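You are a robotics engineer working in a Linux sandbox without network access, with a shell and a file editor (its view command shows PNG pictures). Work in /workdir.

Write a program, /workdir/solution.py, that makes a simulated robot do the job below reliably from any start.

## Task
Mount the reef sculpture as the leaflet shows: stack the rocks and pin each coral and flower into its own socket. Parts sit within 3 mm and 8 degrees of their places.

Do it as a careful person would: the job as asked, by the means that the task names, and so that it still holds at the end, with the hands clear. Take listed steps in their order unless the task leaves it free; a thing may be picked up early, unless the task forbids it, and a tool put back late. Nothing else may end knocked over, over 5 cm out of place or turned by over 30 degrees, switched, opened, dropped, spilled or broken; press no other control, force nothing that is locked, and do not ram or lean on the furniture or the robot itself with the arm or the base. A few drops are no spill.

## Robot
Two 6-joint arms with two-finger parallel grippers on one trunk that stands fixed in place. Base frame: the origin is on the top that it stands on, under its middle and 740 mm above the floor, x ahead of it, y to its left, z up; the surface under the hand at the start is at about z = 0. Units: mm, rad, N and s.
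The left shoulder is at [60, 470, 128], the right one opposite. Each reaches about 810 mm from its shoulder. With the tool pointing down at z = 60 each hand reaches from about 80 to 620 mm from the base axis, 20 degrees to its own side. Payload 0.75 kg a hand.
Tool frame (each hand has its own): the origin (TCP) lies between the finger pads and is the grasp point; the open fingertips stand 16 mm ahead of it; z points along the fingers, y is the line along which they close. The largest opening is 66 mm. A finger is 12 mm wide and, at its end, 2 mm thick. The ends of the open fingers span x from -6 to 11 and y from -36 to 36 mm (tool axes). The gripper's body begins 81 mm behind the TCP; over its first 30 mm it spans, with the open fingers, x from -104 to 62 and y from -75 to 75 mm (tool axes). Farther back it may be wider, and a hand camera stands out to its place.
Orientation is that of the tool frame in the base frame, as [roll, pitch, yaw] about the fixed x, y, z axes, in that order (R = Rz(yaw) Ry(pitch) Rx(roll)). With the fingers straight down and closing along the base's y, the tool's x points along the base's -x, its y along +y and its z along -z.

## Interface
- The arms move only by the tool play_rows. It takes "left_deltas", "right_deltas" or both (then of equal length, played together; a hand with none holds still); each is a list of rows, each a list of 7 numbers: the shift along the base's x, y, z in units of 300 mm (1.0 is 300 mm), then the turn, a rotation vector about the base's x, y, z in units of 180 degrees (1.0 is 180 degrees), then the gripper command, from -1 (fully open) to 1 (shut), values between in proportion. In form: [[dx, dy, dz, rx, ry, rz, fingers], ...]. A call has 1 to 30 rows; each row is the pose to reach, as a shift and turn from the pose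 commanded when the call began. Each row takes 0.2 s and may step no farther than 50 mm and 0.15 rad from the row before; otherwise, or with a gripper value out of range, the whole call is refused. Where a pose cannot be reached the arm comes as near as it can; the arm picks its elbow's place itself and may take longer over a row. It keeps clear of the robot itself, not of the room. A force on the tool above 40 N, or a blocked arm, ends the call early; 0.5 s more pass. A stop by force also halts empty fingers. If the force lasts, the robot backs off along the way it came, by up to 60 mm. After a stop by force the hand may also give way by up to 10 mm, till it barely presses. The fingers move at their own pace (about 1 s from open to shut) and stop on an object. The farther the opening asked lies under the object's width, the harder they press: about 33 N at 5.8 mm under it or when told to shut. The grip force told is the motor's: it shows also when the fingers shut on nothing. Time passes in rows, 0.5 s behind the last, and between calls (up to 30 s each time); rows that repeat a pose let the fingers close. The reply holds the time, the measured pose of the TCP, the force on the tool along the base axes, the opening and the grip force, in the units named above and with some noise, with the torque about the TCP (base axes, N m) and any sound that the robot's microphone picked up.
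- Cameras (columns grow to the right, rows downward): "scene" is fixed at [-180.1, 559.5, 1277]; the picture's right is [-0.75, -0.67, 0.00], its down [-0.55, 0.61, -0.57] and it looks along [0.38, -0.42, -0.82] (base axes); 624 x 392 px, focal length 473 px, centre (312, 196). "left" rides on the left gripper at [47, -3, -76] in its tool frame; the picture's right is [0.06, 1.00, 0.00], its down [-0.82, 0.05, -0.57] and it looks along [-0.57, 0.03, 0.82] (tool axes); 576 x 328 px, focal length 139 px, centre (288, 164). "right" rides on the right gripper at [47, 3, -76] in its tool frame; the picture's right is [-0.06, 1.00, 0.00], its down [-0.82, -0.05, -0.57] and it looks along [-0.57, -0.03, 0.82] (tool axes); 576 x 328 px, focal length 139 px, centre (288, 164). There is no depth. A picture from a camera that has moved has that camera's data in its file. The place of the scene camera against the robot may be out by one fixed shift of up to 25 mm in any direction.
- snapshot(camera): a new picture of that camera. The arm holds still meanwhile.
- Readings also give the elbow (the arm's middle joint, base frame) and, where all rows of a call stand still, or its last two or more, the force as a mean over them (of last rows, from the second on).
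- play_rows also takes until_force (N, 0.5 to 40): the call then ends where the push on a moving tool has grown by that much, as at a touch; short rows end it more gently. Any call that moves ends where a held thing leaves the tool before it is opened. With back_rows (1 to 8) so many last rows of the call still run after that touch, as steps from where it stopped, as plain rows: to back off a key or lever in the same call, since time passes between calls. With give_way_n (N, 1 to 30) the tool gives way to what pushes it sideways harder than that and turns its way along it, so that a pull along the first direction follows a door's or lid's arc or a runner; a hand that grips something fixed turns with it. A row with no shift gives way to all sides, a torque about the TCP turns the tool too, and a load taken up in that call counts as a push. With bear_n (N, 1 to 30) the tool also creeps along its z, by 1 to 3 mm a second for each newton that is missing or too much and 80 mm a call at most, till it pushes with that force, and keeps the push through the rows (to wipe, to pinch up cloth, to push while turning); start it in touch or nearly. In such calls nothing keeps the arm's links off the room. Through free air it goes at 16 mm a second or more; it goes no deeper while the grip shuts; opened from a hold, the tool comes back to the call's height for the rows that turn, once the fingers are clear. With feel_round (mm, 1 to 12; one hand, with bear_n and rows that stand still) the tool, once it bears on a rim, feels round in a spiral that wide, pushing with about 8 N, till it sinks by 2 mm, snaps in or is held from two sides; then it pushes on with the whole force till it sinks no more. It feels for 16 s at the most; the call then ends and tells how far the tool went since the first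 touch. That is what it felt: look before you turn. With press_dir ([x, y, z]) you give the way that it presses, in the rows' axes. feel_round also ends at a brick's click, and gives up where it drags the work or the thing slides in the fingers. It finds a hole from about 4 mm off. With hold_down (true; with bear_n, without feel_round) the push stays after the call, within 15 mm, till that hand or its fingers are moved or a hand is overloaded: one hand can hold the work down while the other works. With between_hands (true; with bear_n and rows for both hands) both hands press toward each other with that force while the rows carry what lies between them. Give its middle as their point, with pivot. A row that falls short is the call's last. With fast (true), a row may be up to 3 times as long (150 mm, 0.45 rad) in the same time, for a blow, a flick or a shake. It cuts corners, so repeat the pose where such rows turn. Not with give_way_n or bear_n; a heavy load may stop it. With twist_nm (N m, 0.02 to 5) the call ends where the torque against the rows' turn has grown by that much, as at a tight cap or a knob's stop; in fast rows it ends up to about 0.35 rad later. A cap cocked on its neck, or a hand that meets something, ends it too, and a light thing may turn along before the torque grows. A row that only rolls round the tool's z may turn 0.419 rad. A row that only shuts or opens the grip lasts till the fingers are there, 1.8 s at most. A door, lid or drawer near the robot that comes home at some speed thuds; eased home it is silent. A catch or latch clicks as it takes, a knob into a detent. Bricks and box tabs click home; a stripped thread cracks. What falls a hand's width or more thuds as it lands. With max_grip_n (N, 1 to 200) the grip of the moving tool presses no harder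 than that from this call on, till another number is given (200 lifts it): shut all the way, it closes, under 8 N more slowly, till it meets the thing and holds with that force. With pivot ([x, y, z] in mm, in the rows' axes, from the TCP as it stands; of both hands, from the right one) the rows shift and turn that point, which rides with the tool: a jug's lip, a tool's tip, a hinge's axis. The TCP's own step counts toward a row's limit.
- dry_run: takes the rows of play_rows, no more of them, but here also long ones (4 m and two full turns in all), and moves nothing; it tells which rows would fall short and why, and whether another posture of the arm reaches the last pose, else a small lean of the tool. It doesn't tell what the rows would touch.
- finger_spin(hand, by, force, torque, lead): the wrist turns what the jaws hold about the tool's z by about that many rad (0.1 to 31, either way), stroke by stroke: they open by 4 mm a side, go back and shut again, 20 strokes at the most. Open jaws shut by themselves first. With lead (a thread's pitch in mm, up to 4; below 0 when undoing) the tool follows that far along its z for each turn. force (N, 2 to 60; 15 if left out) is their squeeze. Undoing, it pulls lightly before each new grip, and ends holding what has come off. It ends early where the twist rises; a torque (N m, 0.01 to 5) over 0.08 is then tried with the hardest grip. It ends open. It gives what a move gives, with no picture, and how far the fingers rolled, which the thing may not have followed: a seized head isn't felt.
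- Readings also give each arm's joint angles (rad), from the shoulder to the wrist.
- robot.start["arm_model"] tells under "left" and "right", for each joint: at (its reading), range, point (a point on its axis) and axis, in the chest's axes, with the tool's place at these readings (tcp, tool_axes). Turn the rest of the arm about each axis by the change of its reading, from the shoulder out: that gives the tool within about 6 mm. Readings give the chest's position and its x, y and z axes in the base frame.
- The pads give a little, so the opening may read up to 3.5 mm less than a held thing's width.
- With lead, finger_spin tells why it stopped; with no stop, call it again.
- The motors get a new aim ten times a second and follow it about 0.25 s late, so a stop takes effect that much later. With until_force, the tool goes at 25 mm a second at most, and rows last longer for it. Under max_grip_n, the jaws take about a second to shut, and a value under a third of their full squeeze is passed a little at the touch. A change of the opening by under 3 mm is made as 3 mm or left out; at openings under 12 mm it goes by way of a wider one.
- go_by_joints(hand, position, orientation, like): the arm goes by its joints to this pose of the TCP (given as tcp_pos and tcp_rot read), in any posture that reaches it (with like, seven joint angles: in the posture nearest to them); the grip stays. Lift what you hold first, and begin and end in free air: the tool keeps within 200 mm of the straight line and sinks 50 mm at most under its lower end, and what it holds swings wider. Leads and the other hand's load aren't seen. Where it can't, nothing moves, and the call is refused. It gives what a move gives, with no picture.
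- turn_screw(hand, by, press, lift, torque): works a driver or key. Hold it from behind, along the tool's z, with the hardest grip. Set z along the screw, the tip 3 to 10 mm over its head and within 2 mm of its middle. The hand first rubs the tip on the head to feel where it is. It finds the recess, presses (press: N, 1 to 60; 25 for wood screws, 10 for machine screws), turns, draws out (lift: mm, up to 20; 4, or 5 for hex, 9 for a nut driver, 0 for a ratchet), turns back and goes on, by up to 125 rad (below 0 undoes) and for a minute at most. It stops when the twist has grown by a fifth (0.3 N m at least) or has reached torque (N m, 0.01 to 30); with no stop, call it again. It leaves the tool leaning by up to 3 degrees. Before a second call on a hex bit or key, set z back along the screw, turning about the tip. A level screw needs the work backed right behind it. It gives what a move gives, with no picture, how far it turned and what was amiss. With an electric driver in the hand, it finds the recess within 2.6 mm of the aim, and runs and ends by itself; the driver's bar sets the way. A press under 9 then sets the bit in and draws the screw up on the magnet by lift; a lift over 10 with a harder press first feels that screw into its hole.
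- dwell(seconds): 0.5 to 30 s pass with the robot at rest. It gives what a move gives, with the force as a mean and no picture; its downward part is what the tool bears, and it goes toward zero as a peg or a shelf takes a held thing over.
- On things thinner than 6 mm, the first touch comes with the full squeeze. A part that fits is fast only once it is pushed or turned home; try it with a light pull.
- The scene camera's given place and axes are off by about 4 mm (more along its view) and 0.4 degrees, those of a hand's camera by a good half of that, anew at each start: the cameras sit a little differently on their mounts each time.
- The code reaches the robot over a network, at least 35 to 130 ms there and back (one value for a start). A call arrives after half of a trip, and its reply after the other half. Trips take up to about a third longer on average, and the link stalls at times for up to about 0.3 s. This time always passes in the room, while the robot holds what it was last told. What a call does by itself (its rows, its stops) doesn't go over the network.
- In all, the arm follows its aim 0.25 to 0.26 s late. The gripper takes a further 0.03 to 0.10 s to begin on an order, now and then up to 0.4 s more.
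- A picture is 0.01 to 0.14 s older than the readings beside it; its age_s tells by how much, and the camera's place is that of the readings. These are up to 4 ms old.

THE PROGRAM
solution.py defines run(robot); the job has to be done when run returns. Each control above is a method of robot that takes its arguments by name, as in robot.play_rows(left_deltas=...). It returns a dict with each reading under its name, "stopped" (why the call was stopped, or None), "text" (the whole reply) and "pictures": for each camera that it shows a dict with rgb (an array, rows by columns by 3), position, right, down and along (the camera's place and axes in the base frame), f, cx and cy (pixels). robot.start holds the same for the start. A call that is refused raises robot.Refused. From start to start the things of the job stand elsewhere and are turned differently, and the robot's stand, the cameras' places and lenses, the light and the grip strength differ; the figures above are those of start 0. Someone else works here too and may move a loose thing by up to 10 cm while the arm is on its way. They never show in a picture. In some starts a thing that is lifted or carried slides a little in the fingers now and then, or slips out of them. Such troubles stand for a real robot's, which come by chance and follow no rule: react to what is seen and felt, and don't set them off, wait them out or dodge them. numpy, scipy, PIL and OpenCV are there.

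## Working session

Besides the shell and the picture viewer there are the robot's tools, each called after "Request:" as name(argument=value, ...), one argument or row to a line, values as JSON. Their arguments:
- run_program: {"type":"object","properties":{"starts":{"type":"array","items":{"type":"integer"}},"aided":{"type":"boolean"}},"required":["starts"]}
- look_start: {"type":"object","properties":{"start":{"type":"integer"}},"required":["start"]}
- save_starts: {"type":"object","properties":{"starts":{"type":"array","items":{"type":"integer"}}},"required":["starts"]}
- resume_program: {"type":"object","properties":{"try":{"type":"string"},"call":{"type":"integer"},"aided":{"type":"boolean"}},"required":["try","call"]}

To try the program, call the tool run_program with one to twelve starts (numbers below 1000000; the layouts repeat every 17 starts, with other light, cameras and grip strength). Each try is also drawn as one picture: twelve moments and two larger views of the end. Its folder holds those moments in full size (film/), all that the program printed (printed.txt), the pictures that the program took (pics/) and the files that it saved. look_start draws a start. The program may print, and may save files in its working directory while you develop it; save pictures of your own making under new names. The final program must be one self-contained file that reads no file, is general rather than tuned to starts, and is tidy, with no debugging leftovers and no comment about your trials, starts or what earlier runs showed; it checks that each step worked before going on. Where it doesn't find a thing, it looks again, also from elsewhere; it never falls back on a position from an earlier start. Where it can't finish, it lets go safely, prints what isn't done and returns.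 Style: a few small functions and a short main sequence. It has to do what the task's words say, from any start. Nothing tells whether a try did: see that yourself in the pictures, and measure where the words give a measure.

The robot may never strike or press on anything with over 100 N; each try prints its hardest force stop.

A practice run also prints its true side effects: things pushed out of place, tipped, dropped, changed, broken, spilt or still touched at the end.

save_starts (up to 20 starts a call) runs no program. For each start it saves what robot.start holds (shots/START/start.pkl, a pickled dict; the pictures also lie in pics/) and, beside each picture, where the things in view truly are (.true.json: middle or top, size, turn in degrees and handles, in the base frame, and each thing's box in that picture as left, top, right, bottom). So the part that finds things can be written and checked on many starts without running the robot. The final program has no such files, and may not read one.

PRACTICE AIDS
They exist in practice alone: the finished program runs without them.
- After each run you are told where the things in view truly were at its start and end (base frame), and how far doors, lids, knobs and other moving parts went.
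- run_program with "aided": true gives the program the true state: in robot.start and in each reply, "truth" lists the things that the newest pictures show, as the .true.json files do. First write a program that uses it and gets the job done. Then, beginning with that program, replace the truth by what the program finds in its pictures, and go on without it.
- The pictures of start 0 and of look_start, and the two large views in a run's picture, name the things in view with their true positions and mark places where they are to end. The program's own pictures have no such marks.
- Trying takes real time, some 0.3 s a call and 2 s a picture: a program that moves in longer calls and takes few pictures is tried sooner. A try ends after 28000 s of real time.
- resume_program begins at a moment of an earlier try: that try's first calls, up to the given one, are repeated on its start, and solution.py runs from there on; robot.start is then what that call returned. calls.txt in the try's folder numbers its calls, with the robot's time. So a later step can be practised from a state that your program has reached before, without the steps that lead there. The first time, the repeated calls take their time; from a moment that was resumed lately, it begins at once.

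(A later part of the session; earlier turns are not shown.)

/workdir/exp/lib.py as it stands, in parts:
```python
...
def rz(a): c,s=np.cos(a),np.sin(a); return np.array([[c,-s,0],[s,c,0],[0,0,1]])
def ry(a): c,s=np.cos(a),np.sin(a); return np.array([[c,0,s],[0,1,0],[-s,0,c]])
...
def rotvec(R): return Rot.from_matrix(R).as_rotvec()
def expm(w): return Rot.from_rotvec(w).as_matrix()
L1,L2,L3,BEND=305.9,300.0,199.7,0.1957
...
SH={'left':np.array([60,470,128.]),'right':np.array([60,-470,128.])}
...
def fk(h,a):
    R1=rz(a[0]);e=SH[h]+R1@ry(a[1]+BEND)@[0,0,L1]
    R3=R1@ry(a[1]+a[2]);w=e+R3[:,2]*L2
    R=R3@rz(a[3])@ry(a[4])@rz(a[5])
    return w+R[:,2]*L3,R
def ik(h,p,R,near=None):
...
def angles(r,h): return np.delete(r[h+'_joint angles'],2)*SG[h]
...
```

Request:
run_program(
  starts=[0,3],
  aided=true,
)

```text
start 0: the program ran to its end; ended at 266 s after 231 calls; force stops 0; side effects: none; picture: runs/003_start0/film.png
truly, at the start (base frame, mm): reef base middle [350.0, -40.0, 27.0], turned -90.0 degrees; middle rock middle [445.0, 250.0, 46.0], turned -84.0 degrees; peak rock middle [245.0, 185.0, 39.0], turned -90.0 degrees; pinned rose middle [245.0, -415.0, 24.0], turned -121.0 degrees; pinned tube sponge middle [245.0, 335.0, 32.0], turned 51.0 degrees; pinned dahlia middle [584.0, -311.0, 19.0], turned 13.0 degrees; pinned branch coral middle [325.0, 260.0, 27.0], turned -43.0 degrees; pinned lettuce coral middle [470.0, -415.0, 27.0], turned -58.0 degrees; pinned rose middle [320.0, -340.0, 24.0], turned -27.0 degrees; pinned tube sponge middle [395.0, -265.0, 32.0], turned 67.0 degrees; pinned dahlia middle [316.0, 485.0, 16.0], turned 0.0 degrees; pinned lettuce coral middle [159.0, 337.0, 20.0], turned 156.0 degrees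; pinned branch coral middle [661.0, -406.0, 20.0], turned 110.0 degrees; pinned lettuce coral middle [220.0, -475.0, 20.0], turned 76.0 degrees; pinned rose middle [185.0, -333.0, 17.0], turned 77.0 degrees; pinned branch coral middle [427.0, 451.0, 20.0], turned -103.0 degrees
truly, at the end (base frame, mm): reef base middle [277.0, -13.0, 27.0], turned -90.0 degrees; middle rock middle [445.0, 250.0, 46.0], turned -84.0 degrees; peak rock middle [245.0, 185.0, 39.0], turned -90.0 degrees; pinned rose middle [245.0, -415.0, 24.0], turned -121.0 degrees; pinned tube sponge middle [245.0, 335.0, 32.0], turned 51.0 degrees; pinned dahlia middle [584.0, -311.0, 19.0], turned 13.0 degrees; pinned branch coral middle [325.0, 260.0, 27.0], turned -43.0 degrees; pinned lettuce coral middle [470.0, -415.0, 27.0], turned -58.0 degrees; pinned rose middle [320.0, -340.0, 24.0], turned -27.0 degrees; pinned tube sponge middle [395.0, -265.0, 32.0], turned 67.0 degrees; pinned dahlia middle [316.0, 485.0, 16.0], turned 0.0 degrees; pinned lettuce coral middle [159.0, 337.0, 20.0], turned 156.0 degrees; pinned branch coral middle [661.0, -406.0, 20.0], turned 110.0 degrees; pinned lettuce coral middle [220.0, -475.0, 20.0], turned 76.0 degrees; pinned rose middle [185.0, -333.0, 17.0], turned 77.0 degrees; pinned branch coral middle [427.0, 451.0, 20.0], turned -103.0 degrees
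, -0.32] w 66.0 0.1
 left t 216.0 p [290.5 -65.  143.4] err [-1.22 -1.11 -2.27] [-0.33  0.28  0.14] F [-1.42, 2.64, -0.02] w 66.0 0.1
 left t 218.7 p [321.8  24.7 144.6] err [ -3.84  -1.3  -11.48] [ 1.31  0.22 -0.23] F [2.36, -5.91, 0.28] w 66.0 0.0
 left t 220.6 p [365.6 -24.4 128.9] err [ 1.03  3.16 -6.3 ] [ 0.84 -0.11  0.15] F [-2.04, 4.2, 0.05] w 66.0 0.0
 left t 222.3 p [298.   61.9 111.8] err [ 1.95  0.06 -8.28] [ 1.23 -0.53 -0.09] F [2.36, -4.54, -0.94] w 66.0 0.0
 left t 224.8 p [368.8   8.5 158.8] err [-3.24  2.43 -4.9 ] [0.36 0.64 0.14] F [-3.55, 4.31, -0.9] w 66.0 0.1
 left t 227.2 p [352.4  26.9 168.5] err [  2.13   0.27 -10.88] [ 1.19 -0.24  0.02] F [2.9, -5.32, -0.1] w 66.0 0.1
 left t 230.9 p [254.7 266.4 153.4] err [-1.66 -0.06 -0.39] [-0.07  0.03 -0.15] F [0.87, -2.41, 0.83] w 66.0 0.0
 left t 232.8 p [296.5 215.8 137.4] err [-5.03  2.82 -2.14] [-0.41  0.76 -0.23] F [-3.09, 1.19, -0.57] w 66.0 0.1
 left t 235.9 p [272.9 260.9 156.3] err [-1.65  4.25 -3.92] [ 0.94  0.12 -0.01] F [0.92, 0.03, -2.6] w 66.0 0.0
 left t 238.4 p [379.5 326.2 192.2] err [-2.14 -0.47 -1.82] [-0.35  0.67  0.02] F [3.78, -0.95, 1.03] w 66.0 0.1
 left t 240.8 p [439.8 314.7 149. ] err [-3.99  3.4  -1.84] [-0.3   0.23  0.  ] F [-4.48, 1.79, -1.16] w 66.0 0.1
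 left t 242.7 p [316.1 249.8 174.9] err [ 1.68  1.52 -3.52] [-0.22  0.42  0.24] F [2.78, -2.14, 1.25] w 66.0 0.2
 left t 245.2 p [315.7 316.9 142. ] err [-2.54 -0.65 -0.21] [ 0.04 -0.1  -0.61] F [2.66, -2.04, 0.79] w 66.0 0.0
 left t 247.1 p [464.1 320.5 146.3] err [-5.59  0.5  -3.37] [0.07 0.09 0.03] F [-3.23, 0.95, -1.14] w 66.0 0.1
 left t 248.8 p [344.2 291.5 150.2] err [-0.34  1.26 -1.88] [-0.04  0.28  0.09] F [3.18, -0.79, 0.48] w 66.0 0.0
 left t 250.5 p [342.3 314.8 143.6] err [0.6  1.78 0.61] [ 0.28 -0.26  0.09] F [2.91, -1.0, 0.48] w 66.0 0.1
 left t 252.4 p [265.2 258.9 195.7] err [-0.07 -0.07  0.4 ] [ 0.55 -0.54 -0.07] F [1.71, -3.13, 1.39] w 66.0 0.1
 left t 254.1 p [242.  333.  196.5] err [ 0.52 -0.98  2.  ] [-0.08 -0.62 -0.04] F [-0.08, -1.92, 1.8] w 66.0 0.1
 left t 256.5 p [407.1 318.7 159.8] err [-5.32  0.76 -4.07] [0.16 0.32 0.04] F [-3.45, 0.9, -0.96] w 66.0 0.0
 left t 259.0 p [290.7 227.8 186.4] err [-0.3   3.65 -5.8 ] [0.12 0.94 0.31] F [0.34, -0.37, -2.24] w 66.0 0.0
 left t 260.9 p [446.3 256.5 164.9] err [-5.76  1.45 -4.13] [-0.27  0.54 -0.45] F [-3.83, 1.7, -1.43] w 66.0 0.2
 left t 263.2 p [249.4 222.6 119.3] err [ 0.24  1.43 -1.57] [ 0.35 -0.15 -0.2 ] F [2.91, -3.25, -0.05] w 66.0 0.0

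start 3: the program ran to its end; ended at 275 s after 231 calls; force stops 0; side effects: none; picture: runs/003_start3/film.png
truly, at the start (base frame, mm): reef base middle [350.0, 60.0, 27.0], turned -90.0 degrees; middle rock middle [445.0, 350.0, 46.0], turned -84.0 degrees; peak rock middle [245.0, 285.0, 39.0], turned -90.0 degrees; pinned rose middle [70.0, -265.0, 17.0], turned 145.0 degrees; pinned tube sponge middle [245.0, 435.0, 32.0], turned 51.0 degrees; pinned dahlia middle [395.0, -240.0, 26.0], turned 114.0 degrees; pinned branch coral middle [372.0, 493.0, 20.0], turned -8.0 degrees; pinned lettuce coral middle [490.0, -373.0, 20.0], turned -129.0 degrees; pinned rose middle [529.0, -194.0, 17.0], turned 97.0 degrees; pinned tube sponge middle [395.0, -165.0, 32.0], turned 67.0 degrees; pinned dahlia middle [325.0, 285.0, 26.0], turned 4.0 degrees; pinned lettuce coral middle [245.0, 360.0, 27.0], turned 98.0 degrees; pinned branch coral middle [478.0, -443.0, 20.0], turned 107.0 degrees; pinned lettuce coral middle [320.0, -315.0, 27.0], turned 20.0 degrees; pinned rose middle [189.0, -247.0, 17.0], turned -55.0 degrees; pinned branch coral middle [302.0, 587.0, 20.0], turned -41.0 degrees
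truly, at the end (base frame, mm): reef base middle [350.0, 60.0, 27.0], turned -90.0 degrees; middle rock middle [445.0, 350.0, 46.0], turned -84.0 degrees; peak rock middle [245.0, 285.0, 39.0], turned -90.0 degrees; pinned rose middle [70.0, -265.0, 17.0], turned 145.0 degrees; pinned tube sponge middle [245.0, 435.0, 32.0], turned 51.0 degrees; pinned dahlia middle [395.0, -240.0, 26.0], turned 114.0 degrees; pinned branch coral middle [372.0, 493.0, 20.0], turned -8.0 degrees; pinned lettuce coral middle [490.0, -373.0, 20.0], turned -129.0 degrees; pinned rose middle [529.0, -194.0, 17.0], turned 97.0 degrees; pinned tube sponge middle [395.0, -165.0, 32.0], turned 67.0 degrees; pinned dahlia middle [325.0, 285.0, 26.0], turned 4.0 degrees; pinned lettuce coral middle [245.0, 360.0, 27.0], turned 98.0 degrees; pinned branch coral middle [478.0, -443.0, 20.0], turned 107.0 degrees; pinned lettuce coral middle [320.0, -315.0, 27.0], turned 20.0 degrees; pinned rose middle [189.0, -247.0, 17.0], turned -55.0 degrees; pinned branch coral middle [302.0, 587.0, 20.0], turned -41.0 degrees
.1
 left t 221.6 p [375.7 102.9 135.6] err [-0.99  4.32  0.55] [-0.2   1.83  0.07] F [-4.36, 5.11, -1.62] w 65.9 0.0
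 left t 223.6 p [300.4   9.7 154.9] err [  0.38   3.55 -10.98] [ 1.95  2.64 -0.21] F [-0.57, -0.33, -2.45] w 65.9 0.0
 left t 225.9 p [299.6 108.4 123.3] err [-2.69  0.66 -2.11] [ 0.28  1.15 -1.06] F [2.75, -4.21, -0.08] w 65.9 0.0
 left t 227.7 p [387.8 114.1 132.6] err [-4.24  2.76 -1.15] [-0.34  1.08 -0.22] F [-3.57, 3.94, -1.18] w 65.9 0.0
 left t 229.3 p [317.8  67.  132.1] err [-0.08 -0.68 -4.34] [ 0.37  1.31 -0.64] F [3.31, -5.12, -0.04] w 65.9 0.0
 left t 231.1 p [316.9 102.3 123.3] err [ 0.71  1.2  -2.99] [ 0.16  0.88 -0.51] F [3.62, -4.61, -0.02] w 65.9 0.0
 left t 235.9 p [264.9 358.4 203.1] err [-0.37 -0.57  7.8 ] [-0.34 -0.17 -0.69] F [1.57, -1.91, 1.54] w 65.9 0.0
 left t 237.7 p [240.3 433.2 204.1] err [-1.18 -0.78  9.6 ] [-0.72 -0.66 -0.61] F [-0.19, -1.17, 2.74] w 65.9 0.1
 left t 240.1 p [406.8 418.3 165.1] err [-5.62  0.36  1.23] [-0.78  1.   -0.66] F [-3.44, 0.2, -1.61] w 65.9 0.1
 left t 242.7 p [291.5 326.9 198.3] err [0.5  2.75 6.1 ] [-0.83  0.96 -0.23] F [2.72, -0.49, 1.41] w 65.9 0.1
 left t 244.7 p [447.3 354.7 166.8] err [-4.76 -0.35 -2.23] [-0.98  1.42 -0.59] F [-4.18, 0.66, -1.97] w 65.9 0.1
 left t 247.0 p [250.2 323.1 126.6] err [1.04 1.93 5.73] [-0.77  0.12 -0.34] F [2.97, -1.67, 0.82] w 65.9 0.1
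 left t 249.0 p [365.5 393.  159.5] err [-6.25  1.61  2.29] [-0.9   0.8  -0.26] F [-3.58, 0.92, -1.71] w 65.9 0.0
 left t 250.8 p [332.7 387.9 196.2] err [-0.91  2.3   2.13] [-0.97  0.7  -0.34] F [1.45, -0.05, -0.96] w 65.9 0.1
 left t 253.0 p [326.  392.7 152.7] err [-1.11  1.35  6.4 ] [-0.13  0.28 -0.56] F [2.9, -1.49, 1.02] w 65.9 0.0
 left t 254.7 p [395.2 456.7 177. ] err [-5.39 -0.45 -0.22] [ 0.12  0.13 -0.85] F [-3.13, 0.7, -1.95] w 65.9 0.1
 left t 258.7 p [302.4 457.2 154.9] err [-1.01 -0.8   6.71] [-0.7   1.69 -0.36] F [3.38, -0.66, 1.69] w 65.9 0.1
 left t 262.7 p [315.5 415.  135.6] err [-5.46  1.6   2.04] [-0.48  0.08 -0.24] F [-3.47, 1.0, -1.71] w 65.9 0.1
 left t 264.9 p [431.4 449.3 136. ] err [-6.56 -3.25  1.77] [-1.36  0.84 -0.32] F [-4.27, -0.27, -1.4] w 65.9 0.2
 left t 267.3 p [405.5 364.1 165.8] err [ 0.07 -1.18  2.99] [-0.22  0.11 -0.28] F [3.65, -1.99, 0.67] w 65.9 0.2
 left t 270.0 p [473.7 449.3 166. ] err [-5.15 -0.96  0.87] [-1.13  1.31 -0.32] F [-4.88, -0.46, -1.46] w 65.9 0.1
 left t 272.4 p [456.2 377.6 117.1] err [-4.92  2.7   1.78] [-0.68  0.27 -0.06] F [-4.21, 1.32, -0.73] w 65.9 0.1
```

```bash
cd /workdir; cat > dev.py <<'EOF'
import sys; sys.path.insert(0,'exp')
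from lib import *
import cv2
def cam(pic): return np.array(pic['position'],float), np.stack([pic['right'],pic['down'],pic['along']],1)
def proj(pic,P,c=None):
    p,R=c or cam(pic);X=(np.asarray(P,float)-p)@R
    return X[...,:2]/np.maximum(X[...,2:],1e-3)*pic['f']+[pic['cx']-.5,pic['cy']-.5]
def topdown(pic,x0,y0,z,half,res=1.0,c=None):
    g=np.arange(-half,half+res/2,res)
    X,Y=np.meshgrid(x0-g,y0-g,indexing='ij')
    uv=proj(pic,np.stack([X,Y,X*0+z],-1),c).astype(np.float32)
    return cv2.remap(pic['rgb'],uv[...,0],uv[...,1],cv2.INTER_CUBIC)
def grid(ims,cols,out,scale=1):
    h=max(i.shape[0] for i in ims);w=max(i.shape[1] for i in ims)
    W=np.zeros((h*((len(ims)+cols-1)//cols),w*cols,3),np.uint8)
    for k,i in enumerate(ims): W[h*(k//cols):h*(k//cols)+i.shape[0],w*(k%cols):w*(k%cols)+i.shape[1]]=i
    if scale!=1: W=cv2.resize(W,None,fx=scale,fy=scale,interpolation=cv2.INTER_CUBIC)
    cv2.imwrite(out,W[...,::-1])
def snaps(run):
    return [(e[1],e[2]['pictures'][e[1]],e[3],e[2].get('truth')) for e in pickle.load(open(f'runs/{run}/log.pkl','rb')) if e[0]=='snap']
EOF
python3 -c "
from dev import *
S=snaps('003_start0');print([(k,s[3][0]['centre']) for k,s in enumerate(S) if k==0 or s[3][0]['centre']!=S[k-1][3][0]['centre']], [s[2]['time'] for s in S[:4]])
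S=snaps('003_start3')
ims=[topdown(s[1],350,60,43,150,0.8) for s in [S[k] for k in (1,2,3,4,12,13,14,30,57,58,59,60,70,71,72)]]
grid(ims,5,'v/a.png')
"
```

```text
[(0, [350.0, -40.0, 27.0]), (1, [277.0, -13.0, 27.0])] [3.4, 8.1, 11.0, 13.5]
```

View /workdir/v/a.png

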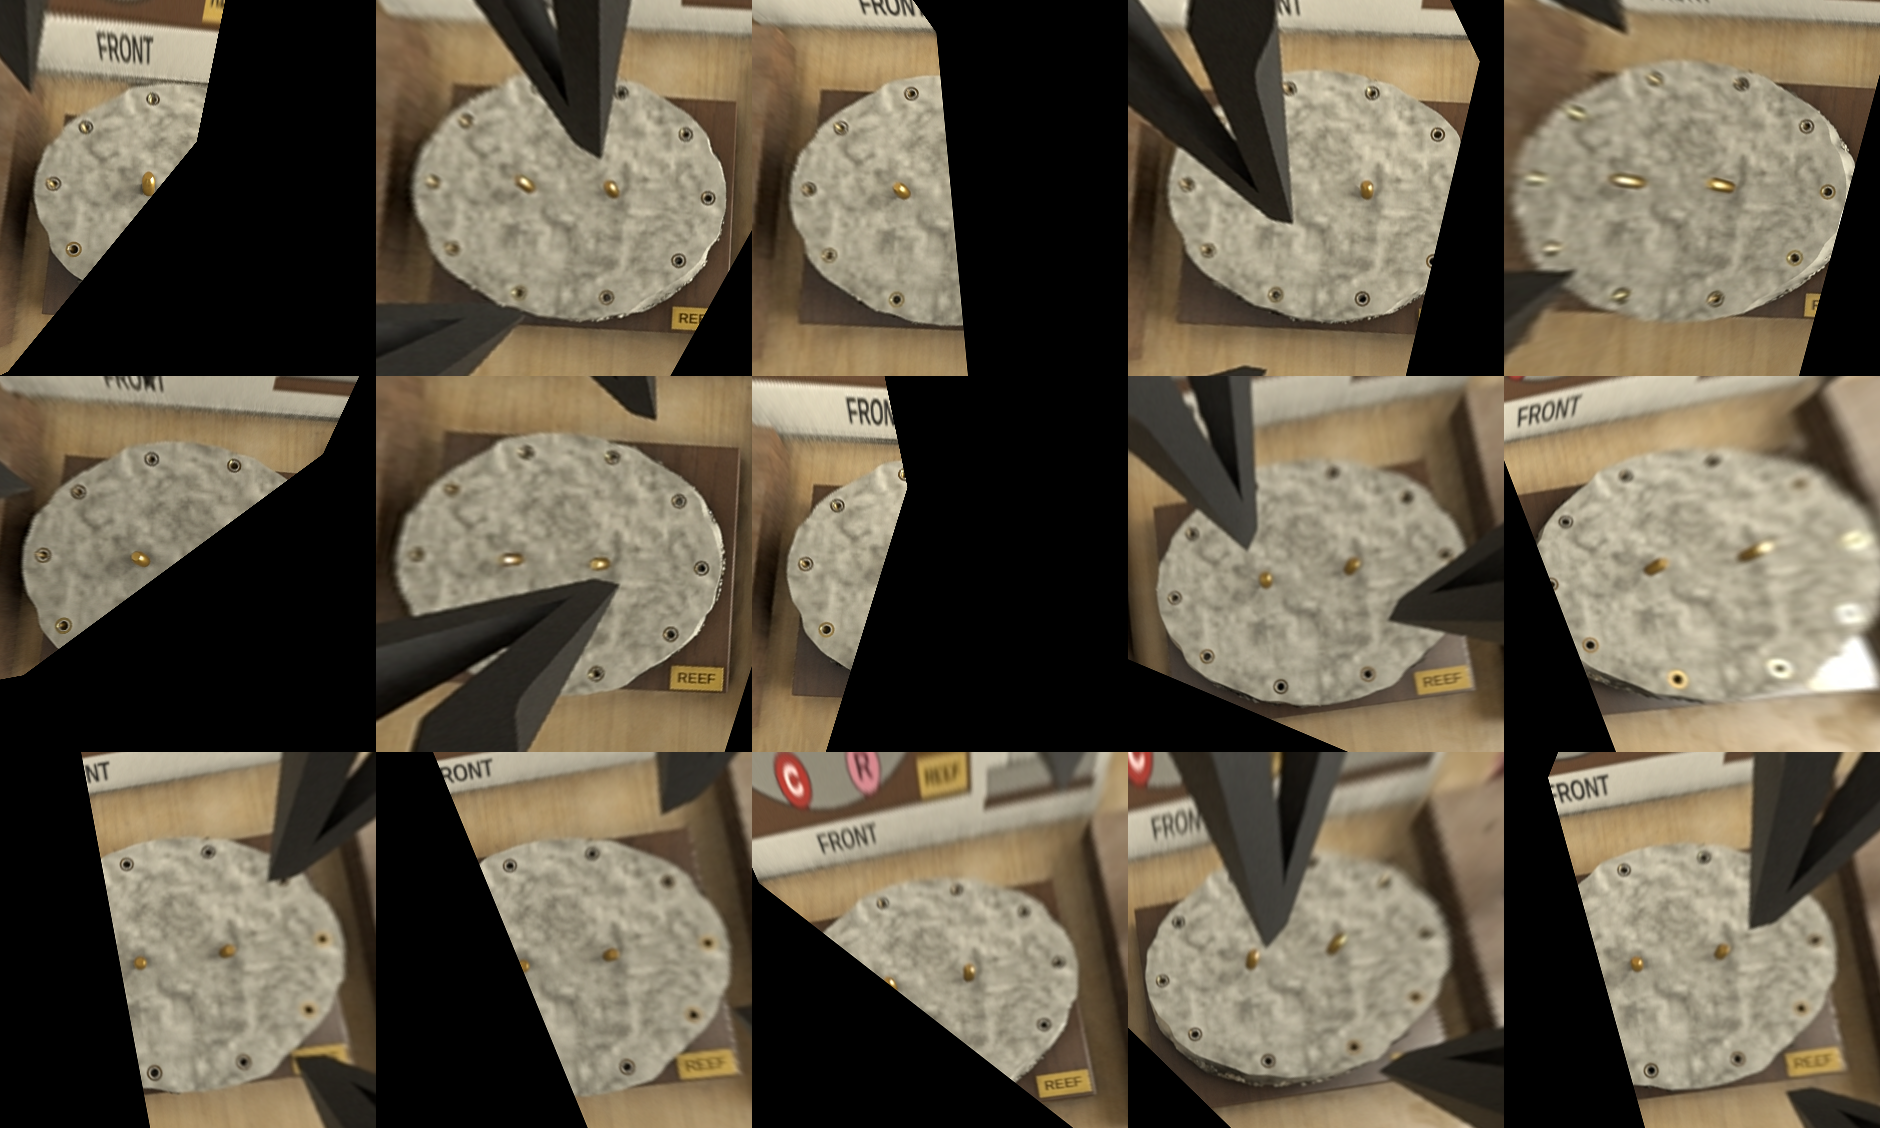

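```bash
cd /workdir; cat >> dev.py <<'EOF'
def ringmap(T,res):
    T=T.astype(np.float32)+1
    L=np.log(T.mean(2));C=np.log(T[...,0]/T[...,2])
    k=int(21/res)|1
    med=lambda X,s:(cv2.medianBlur(np.clip(X*s+(128-np.median(X[T.sum(2)>3])*s),0,255).astype(np.uint8),k).astype(np.float32)-(128-np.median(X[T.sum(2)>3])*s))/s
    F=np.minimum(np.abs(L-med(L,60)),0.5)+1.5*np.clip(C-med(C,100),0,0.4)
    n=int(11/res);g=np.arange(-n,n+1)*res;r=np.hypot(*np.meshgrid(g,g))
    a=(r<5.5).astype(np.float32);b=((r>7.5)&(r<10.5)).astype(np.float32)
    S=cv2.filter2D(F,-1,a/a.sum())-1.5*cv2.filter2D(F,-1,b/b.sum())
    return S,F
def peaks(S,thr,k=9):
    m=(S==cv2.dilate(S,np.ones((k,k))))&(S>thr)
    return np.argwhere(m),S[m]
EOF
python3 -c "
from dev import *
S=snaps('003_start3')
ims=[]
for k in (2,4,12,14,57,58,59,71):
    T=topdown(S[k][1],350,60,43,150,1.0);M,F=ringmap(T,1.0);P,v=peaks(M,0.12)
    if k in(2,57):print(np.c_[150-P,v])
    for p in P[np.argsort(-v)][:8]:
        ims.append(topdown(S[k][1],500-p[0],210-p[1],43,12,0.15))
grid(ims,12,'v/a.png')
"
```

```text
[[ 150.     67.      0.19]
 [ 150.    -98.      0.68]
 [ 140.     65.      0.13]
 [ 138.     38.      0.16]
 [ 135.      7.      0.22]
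 [ 126.     54.      0.13]
 [ 121.     28.      0.27]
 [ 107.     40.      0.13]
 [  99.     35.      0.12]
 [  99.     13.      0.35]
 [  87.      5.      0.49]
 [  79.     70.      0.34]
 [  74.    -45.      0.23]
 [  72.     -1.      0.2 ]
 [  69.    -92.      0.47]
 [  67.   -133.      0.14]
 [  53.     78.      0.4 ]
 [  45.    111.      0.13]
 [  43.    -97.      0.48]
 [  37.    -11.      0.17]
 [  33.   -119.      0.14]
 [  32.    134.      0.17]
 [  32.    116.      0.18]
 [  30.    -26.      0.47]
 [  24.    134.      0.29]
 [   5.    104.      0.46]
 [   1.     29.      0.49]
 [  -2.    -38.      0.62]
 [  -5.    138.      0.28]
 [  -8.   -115.      0.55]
 [ -15.    126.      0.34]
 [ -27.    142.      0.17]
 [ -32.    128.      0.12]
 [ -36.    114.      0.17]
 [ -48.     89.      0.51]
 [ -53.   -115.      0.13]
 [ -58.    -92.      0.55]
 [ -61.     99.      0.15]
 [ -83.     35.      0.52]
 [ -87.    -34.      0.59]
 [ -88.     66.      0.18]
 [ -99.    -91.      0.19]
 [-100.   -108.      0.16]
 [-106.     23.      0.18]
 [-106.     13.      0.14]
 [-108.     96.      0.15]
 [-108.      3.      0.15]
 [-108.    -40.      0.22]
 [-110.    -19.      0.15]
 [-112.    -88.      0.22]
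 [-121.    123.      0.13]
 [-127.    140.      0.15]
 [-131.    150.      0.18]
 [-150.     74.      0.15]]
[[ 150.    -32.      0.35]
 [ 145.     49.      0.13]
 [ 125.   -116.      0.33]
 [ 118.     93.      0.15]
 [ 106.     87.      0.19]
 [  81.     46.      0.12]
 [  76.    -68.      0.3 ]
 [  73.     66.      0.37]
 [  73.    -13.      0.4 ]
 [  52.    110.      0.28]
 [  52.    -73.      0.44]
 [  42.    126.      0.16]
 [  41.     97.      0.15]
 [  34.   -144.      0.17]
 [  23.     98.      0.31]
 [  16.     55.      0.18]
 [  16.   -120.      0.15]
 [  12.    123.      0.15]
 [   5.   -103.      0.24]
 [  -3.    -28.      0.7 ]
 [ -13.     40.      0.74]
 [ -13.   -122.      0.24]
 [ -18.   -107.      0.35]
 [ -27.    113.      0.4 ]
 [ -43.    -64.      0.35]
 [ -61.   -121.      0.18]
 [ -64.    150.      0.47]
 [ -69.   -148.      0.26]
 [ -74.     87.      0.52]
 [ -87.    -78.      0.17]
 [ -88.    -42.      0.57]
 [ -98.     28.      0.44]
 [ -98.   -121.      0.16]
 [-102.    -83.      0.15]
 [-109.    -39.      0.12]
 [-113.    -26.      0.14]
 [-115.    -12.      0.14]
 [-116.      3.      0.13]
 [-150.    -14.      0.15]]
```

View /workdir/v/a.png

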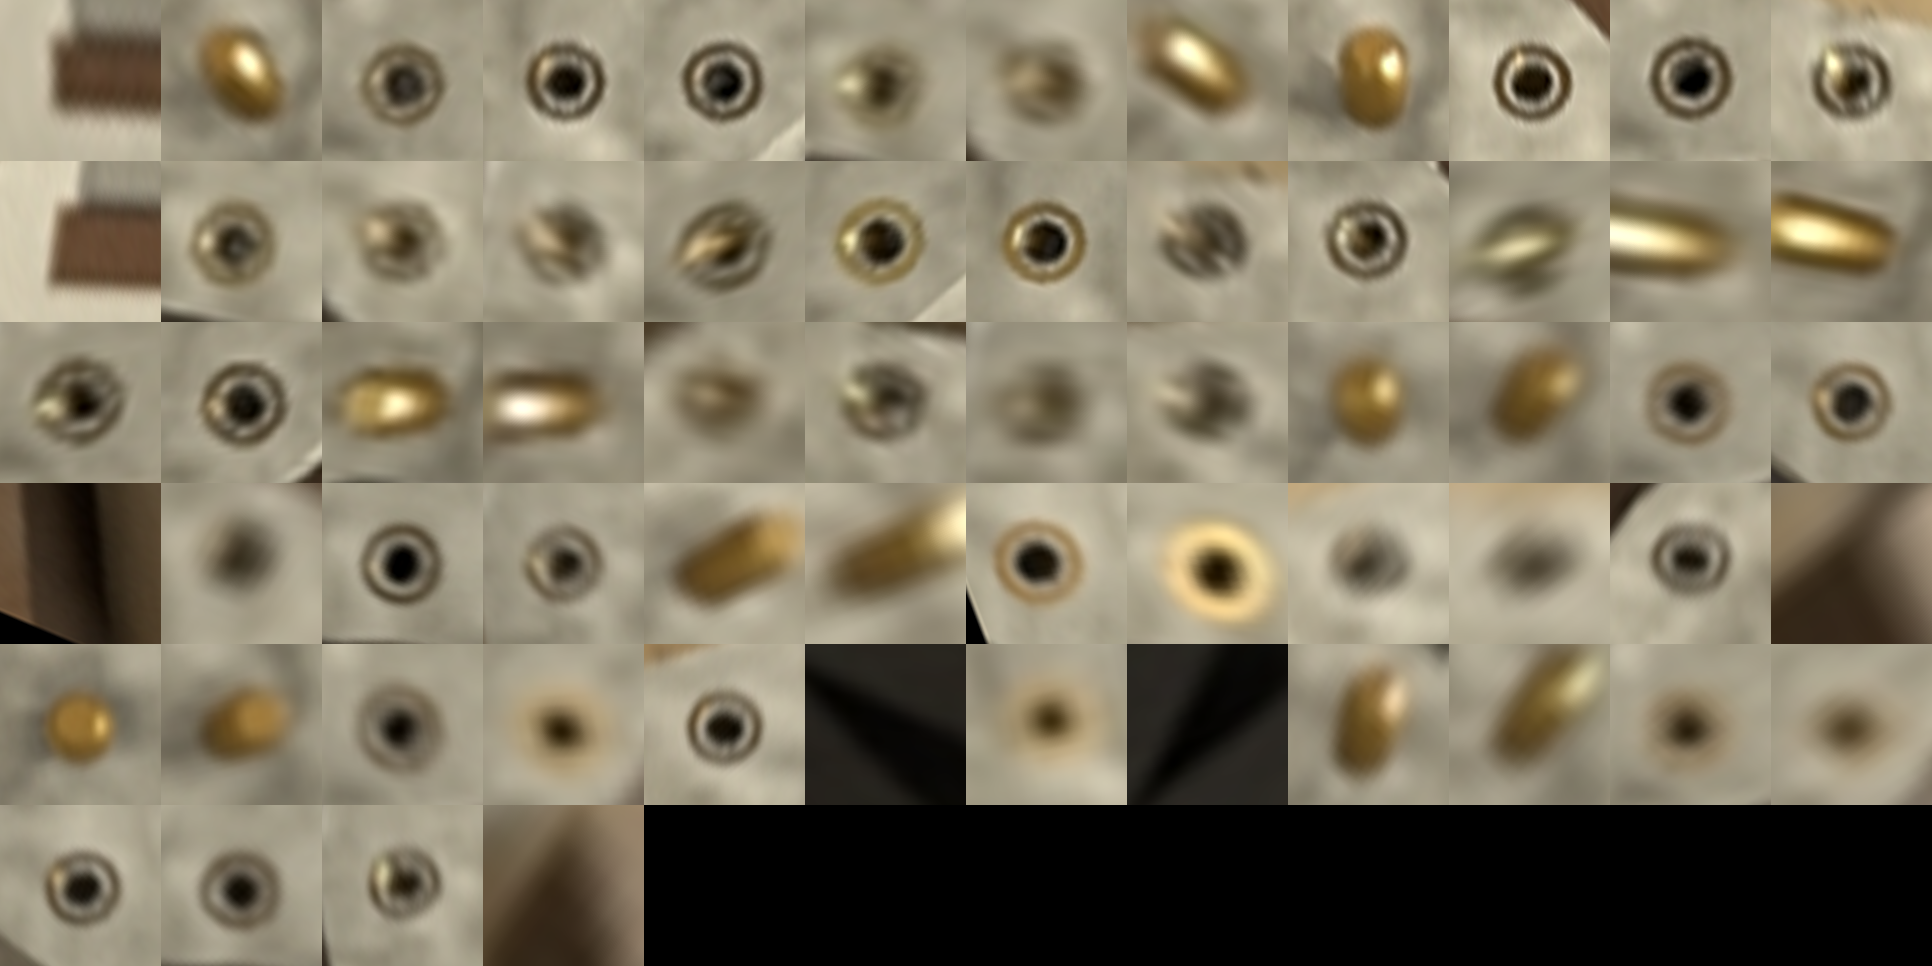

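```bash
cd /workdir; cat > t2.py <<'EOF'
from dev import *
from scipy.optimize import least_squares
import itertools
SOCK=np.array([[0,110],[50,91],[84.5,35],[84.5,-35],[50,-91],[0,-110],[-50,-91],[-84.5,-35],[-84.5,35],[-50,91.]])
Z=43.
def pnp(pic,P,uv,c,fs=0.3):
    def f(x): return (proj(pic,P,(c[0]+x[:3],expm(x[3:]/100)@c[1]))-uv).ravel()
    r=least_squares(f,np.zeros(6),loss='soft_l1',f_scale=fs)
    return (c[0]+r.x[:3],expm(r.x[3:]/100)@c[1]),r.fun.reshape(-1,2)
def ringpose(pic,B):
    c=cam(pic)
    T=topdown(pic,*B,Z,160,1.0,c);M,F=ringmap(T,1.0);P,v=peaks(M,0.2);P=160-P
    ok=np.abs(P).max(1)<150;P=P[ok];v=v[ok];zc=P[:,0]+1j*P[:,1];m=SOCK[:,0]+1j*SOCK[:,1]
    best=(0,)
    for i,j in itertools.combinations(range(10),2):
        for a in np.where(abs(zc-m[i])<40)[0]:
            for b in np.where(abs(zc-m[j])<40)[0]:
                s=(zc[a]-zc[b])/(m[i]-m[j])
                if abs(np.log(s+1e-9))>0.25: continue
                D=abs((m-m[i])[:,None]*s+zc[a]-zc);sc=(np.exp(-D**2/50)*v).max(1).sum()
                if sc>best[0]: best=(sc,D)
    if not best[0]: return None
    D=best[1];k=np.where(D.min(1)<8)[0]
    if len(k)<4: return None
    W=np.c_[SOCK+B,np.full(10,Z)]
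    c,e=pnp(pic,W[k],proj(pic,np.c_[P[D.argmin(1)[k]]+B,np.full(len(k),Z)]),c)
    return c if np.abs(e).max()<3 else None
RES=0.5;H=130
g=np.arange(-H,H+.1,RES);X,Y=np.meshgrid(-g,-g,indexing='ij')
inside=((X/92)**2+(Y/118)**2<1)&(np.hypot(X,abs(Y)-35)>22)
def tex(pic,B,c):
    T=topdown(pic,*B,Z,H,RES,c).astype(np.float32)+1;L=np.log(T.mean(2))
    ok=inside&(T.mean(2)>85)&(T.max(2)<250)
    for s in SOCK: ok&=np.hypot(X-s[0],Y-s[1])>7
    ok=cv2.erode(ok.astype(np.uint8),np.ones((7,7))).astype(np.float32)
    bl=lambda A,s:cv2.GaussianBlur(A*ok,(0,0),s)/(cv2.GaussianBlur(ok,(0,0),s)+1e-6)
    d=np.stack([X+B[0],Y+B[1],X*0+Z],-1)-c[0];r=np.linalg.norm(d,axis=2);w=(-d[...,2]/r**3*1e4)*ok
    return (bl(L,1.5)-bl(L,10))*ok,w.astype(np.float32)
def match(pic,B,c,ref):
    A,w=tex(pic,B,c);P=[];Q=[];W=[];n=22;s=7
    for i in range(n+s,len(g)-n-s,22):
        for j in range(n+s,len(g)-n-s,22):
            m=(w[i-n:i+n+1,j-n:j+n+1]>0)
            if m.mean()<0.75 or w[i,j]<0.06: continue
            C=cv2.matchTemplate(ref[i-n-s:i+n+s+1,j-n-s:j+n+s+1],A[i-n:i+n+1,j-n:j+n+1],cv2.TM_CCORR_NORMED,mask=m.astype(np.float32))
            C=np.nan_to_num(C);a,b=np.unravel_index(C.argmax(),C.shape)
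            if C.max()<0.75 or min(a,b)==0 or max(a,b)==2*s: continue
            da=a-s+.5*(C[a-1,b]-C[a+1,b])/(C[a-1,b]-2*C[a,b]+C[a+1,b]);db=b-s+.5*(C[a,b-1]-C[a,b+1])/(C[a,b-1]-2*C[a,b]+C[a,b+1])
            Q.append([X[i,j]+B[0],Y[i,j]+B[1],Z]);P.append([X[i,j]+B[0]-da*RES,Y[i,j]+B[1]-db*RES,Z])
    return np.array(P),(proj(pic,np.array(Q),c) if P else None)
if __name__=='__main__':
    D=[]
    for run in ('003_start0','003_start3'):
        for h,pic,r,tr in snaps(run):
            if h=='scene': continue
            B=np.array(tr[0]['centre'][:2]);c=ringpose(pic,B)
            if c is not None: D.append(dict(run=run,h=h,pic=pic,r=r,B=B,c=c))
    print(len(D))
    for it in range(4):
        num=0;den=1e-9
        for d in D:
            if it and d['n']<15: continue
            A,w=tex(d['pic'],d['B'],d['c']);num=num+A*w*w;den=den+w*w
        ref=(num/den).astype(np.float32)
        for d in D:
            P,uv=match(d['pic'],d['B'],d['c'],ref);d['n']=len(P)
            if len(P)>=8:
                d['c'],e=pnp(d['pic'],P,uv,d['c'],0.15);d['e']=e;d['P']=P;d['uv']=uv
        print(it,np.median([d['n'] for d in D]),np.median([np.abs(d['e']).mean() for d in D if d['n']>=8]))
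    cv2.imwrite('v/a.png',np.clip(ref*800+128,0,255))
    pickle.dump(D,open('D.pkl','wb'))
    E=np.concatenate([d['e'] for d in D if d['n']>=15]);U=np.concatenate([d['uv'] for d in D if d['n']>=15])-[287.5,163.5]
    r=np.linalg.norm(U,axis=1);er=(E*U).sum(1)/r
    print([(a,round(float(np.median(er[(r>a)&(r<a+30)])),3)) for a in range(0,300,30)])
    for k,s in enumerate(SOCK):
        O=[]
        for d in D:
            if d['n']<25: continue
            v=np.r_[s+d['B'],Z]-d['c'][0]
            if -v[2]/np.linalg.norm(v)<0.75: continue
            T=topdown(d['pic'],*(s+d['B']),Z,16,0.25,d['c'])
            if T.mean(2).min()<1: continue
            M,F=ringmap(T,0.25);M=M[48:81,48:81]
            if M.max()>0.3: O.append(s-(np.array(np.unravel_index(M.argmax(),M.shape))-16)*.25)
        print(s,len(O),np.mean(O,0),np.std(O,0))
EOF
time python3 t2.py
```

```text
136
0 101.0 0.32744300908538626
1 120.5 0.24681535781841007
2 123.5 0.1873091962407596
3 122.5 0.14556424279224192
[(0, -0.027), (30, -0.048), (60, -0.035), (90, -0.016), (120, -0.006), (150, 0.046), (180, 0.02), (210, 0.02), (240, 0.104), (270, -0.258)]
[  0. 110.] 7 [ -0.36 111.21] [0.42 0.28]
[50. 91.] 27 [51.64 89.66] [0.31 0.26]
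[84.5 35. ] 37 [84.26 34.51] [0.39 0.41]
[ 84.5 -35. ] 42 [ 83.99 -33.94] [0.28 0.44]
[ 50. -91.] 39 [ 52.07 -89.33] [0.41 0.51]
[   0. -110.] 29 [   0.16 -110.48] [0.48 0.53]
[-50. -91.] 42 [-52.35 -90.34] [0.24 0.37]
[-84.5 -35. ] 28 [-85.33 -35.14] [0.43 0.26]
[-84.5  35. ] 19 [-84.84  33.76] [0.42 0.42]
[-50.  91.] 15 [-52.92  90.27] [0.25 0.57]
numpy/_core/fromnumeric.py:3860: RuntimeWarning: Mean of empty slice.
  return _methods._mean(a, axis=axis, dtype=dtype,
numpy/_core/_methods.py:144: RuntimeWarning: invalid value encountered in divide
  ret = ret.dtype.type(ret / rcount)
/workdir/dev.py:25: RuntimeWarning: invalid value encountered in cast
  med=lambda X,s:(cv2.medianBlur(np.clip(X*s+(128-np.median(X[T.sum(2)>3])*s),0,255).astype(np.uint8),k).astype(np.float32)-(128-np.median(X[T.sum(2)>3])*s))/s
[ WARN:0@135.146] global loadsave.cpp:1063 imwrite_ Unsupported depth image for selected encoder is fallbacked to CV_8U.

real	2m17.932s
user	2m14.172s
sys	0m7.179s
```

```bash
cd /workdir; cat > t3.py <<'EOF'
from dev import *
from scipy.optimize import least_squares
D=[d for d in pickle.load(open('D.pkl','rb')) if d['n']>=30]
def mount(h):
    sg=-1 if h=='left' else 1
    return np.array([47,2.8*sg,-75.2]),np.array([[-.0596*sg,.9982,0],[-.8175,-.0488*sg,-.5738],[-.5728,-.0342*sg,.819]]).T
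def joints(h,a):
    R1=rz(a[0]);e=SH[h]+R1@ry(a[1]+BEND)@[0,0,L1];R3=R1@ry(a[1]+a[2]);w=e+R3[:,2]*L2;R4=R3@rz(a[3]);R=R4@ry(a[4])@rz(a[5])
    return [SH[h],SH[h],e,w,w,w],[R1[:,2],R1[:,1],R1[:,1],R3[:,2],R4[:,1],R[:,2]],R
def grav(h,a):
    P,A,R=joints(h,a);e,w=P[2],P[3]
    M=[(1,0.8,(SH[h]+e)/2+(e-SH[h])*.2),(2,0.9,(e+w)/2),(5,0.8,w+R@[-15,0,85])]
    return np.array([sum(np.cross(c-P[j],[0,0,-9.81*m])@A[j] for k,m,c in M if k>=j) for j in range(6)])/1000
G={}
for d in D:
    h=d['h'];mp,mR=mount(h);c=cam(d['pic']);U,_,V=np.linalg.svd(c[1]);R=U@V@mR.T;p=c[0]-R@mp
    d['a']=ik(h,p,R,angles(d['r'],h));d['g']=grav(h,d['a'])
    G.setdefault((d['run'],h),[]).append(d)
def model(x,d,mode):
    h=d['h'];a=d['a']+x[:6]/57.3
    if mode>0: a=a+x[12:18]*d['g']/57.3
    p,R=fk(h,a);mp,mR=mount(h)
    return p+R@(mp+x[6:9]),R@expm(x[9:12]/57.3)@mR
if __name__=='__main__':
  for key,L in G.items():
    for mode in (0,1):
        def f(x):
            o=[]
            for d in L:
                p,R=model(x,d,mode);B=np.r_[d['B'],43]
                o+=[*(p-(B+(d['c'][0]-B)*(1+x[18]/100)+[0,0,x[19]])),*(rotvec(R@d['c'][1].T)*57.3*3)]
            return np.r_[o,x[6:9]/2,x[9:12]/.3,x[12:18]/10,x[18:]/10]
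        r=least_squares(f,np.zeros(20));e=r.fun[:6*len(L)].reshape(-1,6)/[1,1,1,3,3,3]
        print(key,len(L),mode,'off',r.x[:6],'mount',r.x[6:12],'sag',r.x[12:18],'s,z',r.x[18:],'\n    rms',e.std(0))
    if key==('003_start3','right'):
        for d,ee in zip(L,e): print(d['r']['time'],d['a'],ee,d['n'])
EOF
python3 t3.py
```

```text
('003_start0', 'right') 36 0 off [-1.07 -2.02  1.33  3.96 -1.18  1.03] mount [ 1.13  1.62  2.95  0.15  0.06 -0.03] sag [ 0. -0. -0.  0.  0.  0.] s,z [-0.23  4.97] 
    rms [3.47 1.85 1.58 0.46 0.36 0.31]
('003_start0', 'right') 36 1 off [-1.07 -2.23 -3.51  4.03 -0.94  1.  ] mount [ 0.46  1.61  2.79  0.21  0.05 -0.03] sag [-0.    0.01  1.3   0.52 -1.07  2.54] s,z [-0.46  5.79] 
    rms [3.44 1.79 1.46 0.48 0.36 0.31]
('003_start0', 'left') 29 0 off [ 0.14 -2.04 -0.66 -3.1  -1.51 -1.07] mount [ 4.28  0.23 -4.31 -0.48 -0.3  -0.01] sag [-0.  0.  0.  0. -0.  0.] s,z [ 1.16 19.16] 
    rms [2.26 2.54 2.76 0.73 0.74 0.4 ]
('003_start0', 'left') 29 1 off [ 0.12 -3.21  0.2  -2.93 -0.96 -1.16] mount [ 4.33 -0.02 -6.01 -0.34  0.22 -0.  ] sag [ 0.    0.12 -0.26 -1.6  -2.64 -0.96] s,z [ 1.31 22.9 ] 
    rms [2.27 2.5  2.19 0.81 0.76 0.31]
('003_start3', 'right') 27 0 off [ 0.74 -0.22  0.51 -1.45 -0.89 -2.59] mount [ 1.2   0.45 -1.21  0.18 -0.13 -0.01] sag [-0. -0.  0. -0. -0.  0.] s,z [0.68 0.51] 
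    rms [1.13 1.07 1.03 0.33 0.32 0.31]
('003_start3', 'right') 27 1 off [ 0.75 -0.43 -0.15 -1.47 -0.9  -2.58] mount [ 0.95  0.44 -0.8   0.17 -0.17 -0.01] sag [-0.    0.02  0.19  0.38  0.14 -3.49] s,z [0.67 0.55] 
    rms [1.12 1.07 1.03 0.31 0.33 0.31]
11.2 [ 1.22  0.81  0.92 -0.27  0.72  0.4 ] [ 1.59 -2.51  0.56  0.67  0.33  0.65] 58
13.4 [1.13 0.47 1.16 0.01 1.31 0.01] [-2.01  0.91 -1.14 -0.18 -0.45 -0.17] 166
15.6 [ 1.12  0.59  0.99  0.31  1.19 -0.66] [-1.65 -0.58 -0.93  0.13 -0.62 -0.06] 87
17.8 [ 1.21  0.86  0.52  0.02  1.72 -0.18] [-1.   -0.32 -1.53  0.22 -0.61  0.11] 149
24.3 [ 0.95  0.34  1.58 -0.13  0.54  0.2 ] [ 0.83 -0.41  0.76 -0.2   0.29  0.1 ] 140
32.2 [ 0.94  0.36  1.58 -0.13  0.53  0.2 ] [ 0.78 -0.64  0.92 -0.16  0.33  0.08] 146
34.4 [ 0.85  0.2   1.75  0.61  0.66 -0.91] [-0.41  0.22  1.3  -0.3   0.16 -0.11] 149
37.0 [ 1.11  0.75  0.91 -0.28  0.94  0.51] [ 1.45 -2.1  -0.44  0.66  0.19  0.58] 81
39.6 [ 0.93  0.62  0.89 -0.    1.54 -0.4 ] [ 2.31  0.32  1.56 -0.25  0.69  0.2 ] 136
41.8 [0.99 0.75 0.74 0.01 1.65 0.28] [-0.74  2.3   2.06 -0.66  0.02  0.05] 141
43.9 [ 1.06  0.49  1.22 -0.05  0.95  0.11] [-0.3   0.2   0.52 -0.33 -0.01  0.07] 150
47.3 [ 1.17  0.38  1.42 -0.05  1.1   0.26] [-0.93  0.59 -0.75 -0.01 -0.09 -0.26] 143
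52.3 [ 1.12  0.72  0.98  0.05  0.86 -0.08] [ 1.21 -1.9   0.12  0.47  0.21  0.54] 79
56.1 [ 1.19  0.35  1.63 -0.18  0.52  0.28] [ 0.01  0.82 -0.53  0.08  0.   -0.42] 168
60.0 [ 1.2   0.36  1.64 -0.18  0.52  0.29] [ 0.48  0.63 -0.66  0.11  0.01 -0.41] 162
62.0 [ 1.19  0.33  1.66 -0.18  0.52  0.28] [-0.01  0.89 -0.44  0.08 -0.01 -0.43] 169
64.0 [ 1.19  0.33  1.64 -0.18  0.52  0.28] [-0.01  0.81 -0.78  0.03 -0.02 -0.39] 175
68.0 [ 0.98  0.38  1.3  -0.14  0.89  0.26] [ 0.48 -0.15  0.98 -0.35  0.22  0.21] 125
69.7 [ 1.13  0.61  1.07 -0.26  1.17  0.73] [-0.8   0.08 -0.99 -0.05 -0.21  0.02] 150
75.1 [ 1.17  0.8   0.83 -0.42  1.09  0.79] [ 1.11 -2.04 -0.5   0.69  0.15  0.56] 97
77.4 [ 1.11  0.78  0.72 -0.03  1.58  0.35] [-1.34  0.75 -0.91 -0.06 -0.48 -0.04] 150
79.6 [ 1.02  0.7   0.85  0.1   1.07 -0.17] [ 1.44 -1.25  0.54  0.08  0.23  0.56] 84
83.5 [ 0.94  0.52  1.27 -0.16  1.12  0.59] [ 0.18 -0.03  0.73 -0.11  0.3   0.18] 95
86.3 [ 1.1   0.59  1.07  0.04  1.43 -0.31] [-1.58  0.44  0.26 -0.06 -0.36 -0.06] 143
88.1 [ 1.21  0.64  0.86 -0.01  1.53  0.14] [-1.53  0.08 -2.37  0.08 -0.64 -0.01] 148
92.5 [ 0.82  0.33  1.76  0.72  0.47 -0.97] [-0.   -0.3   0.42  0.05  0.22 -0.03] 117
94.7 [ 1.01  0.39  1.38  0.16  1.16 -0.57] [-0.85  0.17  1.25 -0.16 -0.02 -0.05] 141
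('003_start3', 'left') 35 0 off [-0.94  0.43 -0.3   3.09 -0.98  6.62] mount [-2.87 -0.11  2.    0.3   0.4   0.01] sag [-0. -0. -0. -0. -0.  0.] s,z [-0.87 -1.82] 
    rms [2.14 1.08 2.06 0.33 0.44 0.27]
('003_start3', 'left') 35 1 off [-0.94  1.18  2.35  3.13 -1.21  6.59] mount [-2.94 -0.23  1.96  0.28  0.1   0.01] sag [ 0.   -0.09 -0.63  0.77  0.38 -2.38] s,z [-0.42 -4.95] 
    rms [2.01 1.17 1.74 0.41 0.49 0.27]
```

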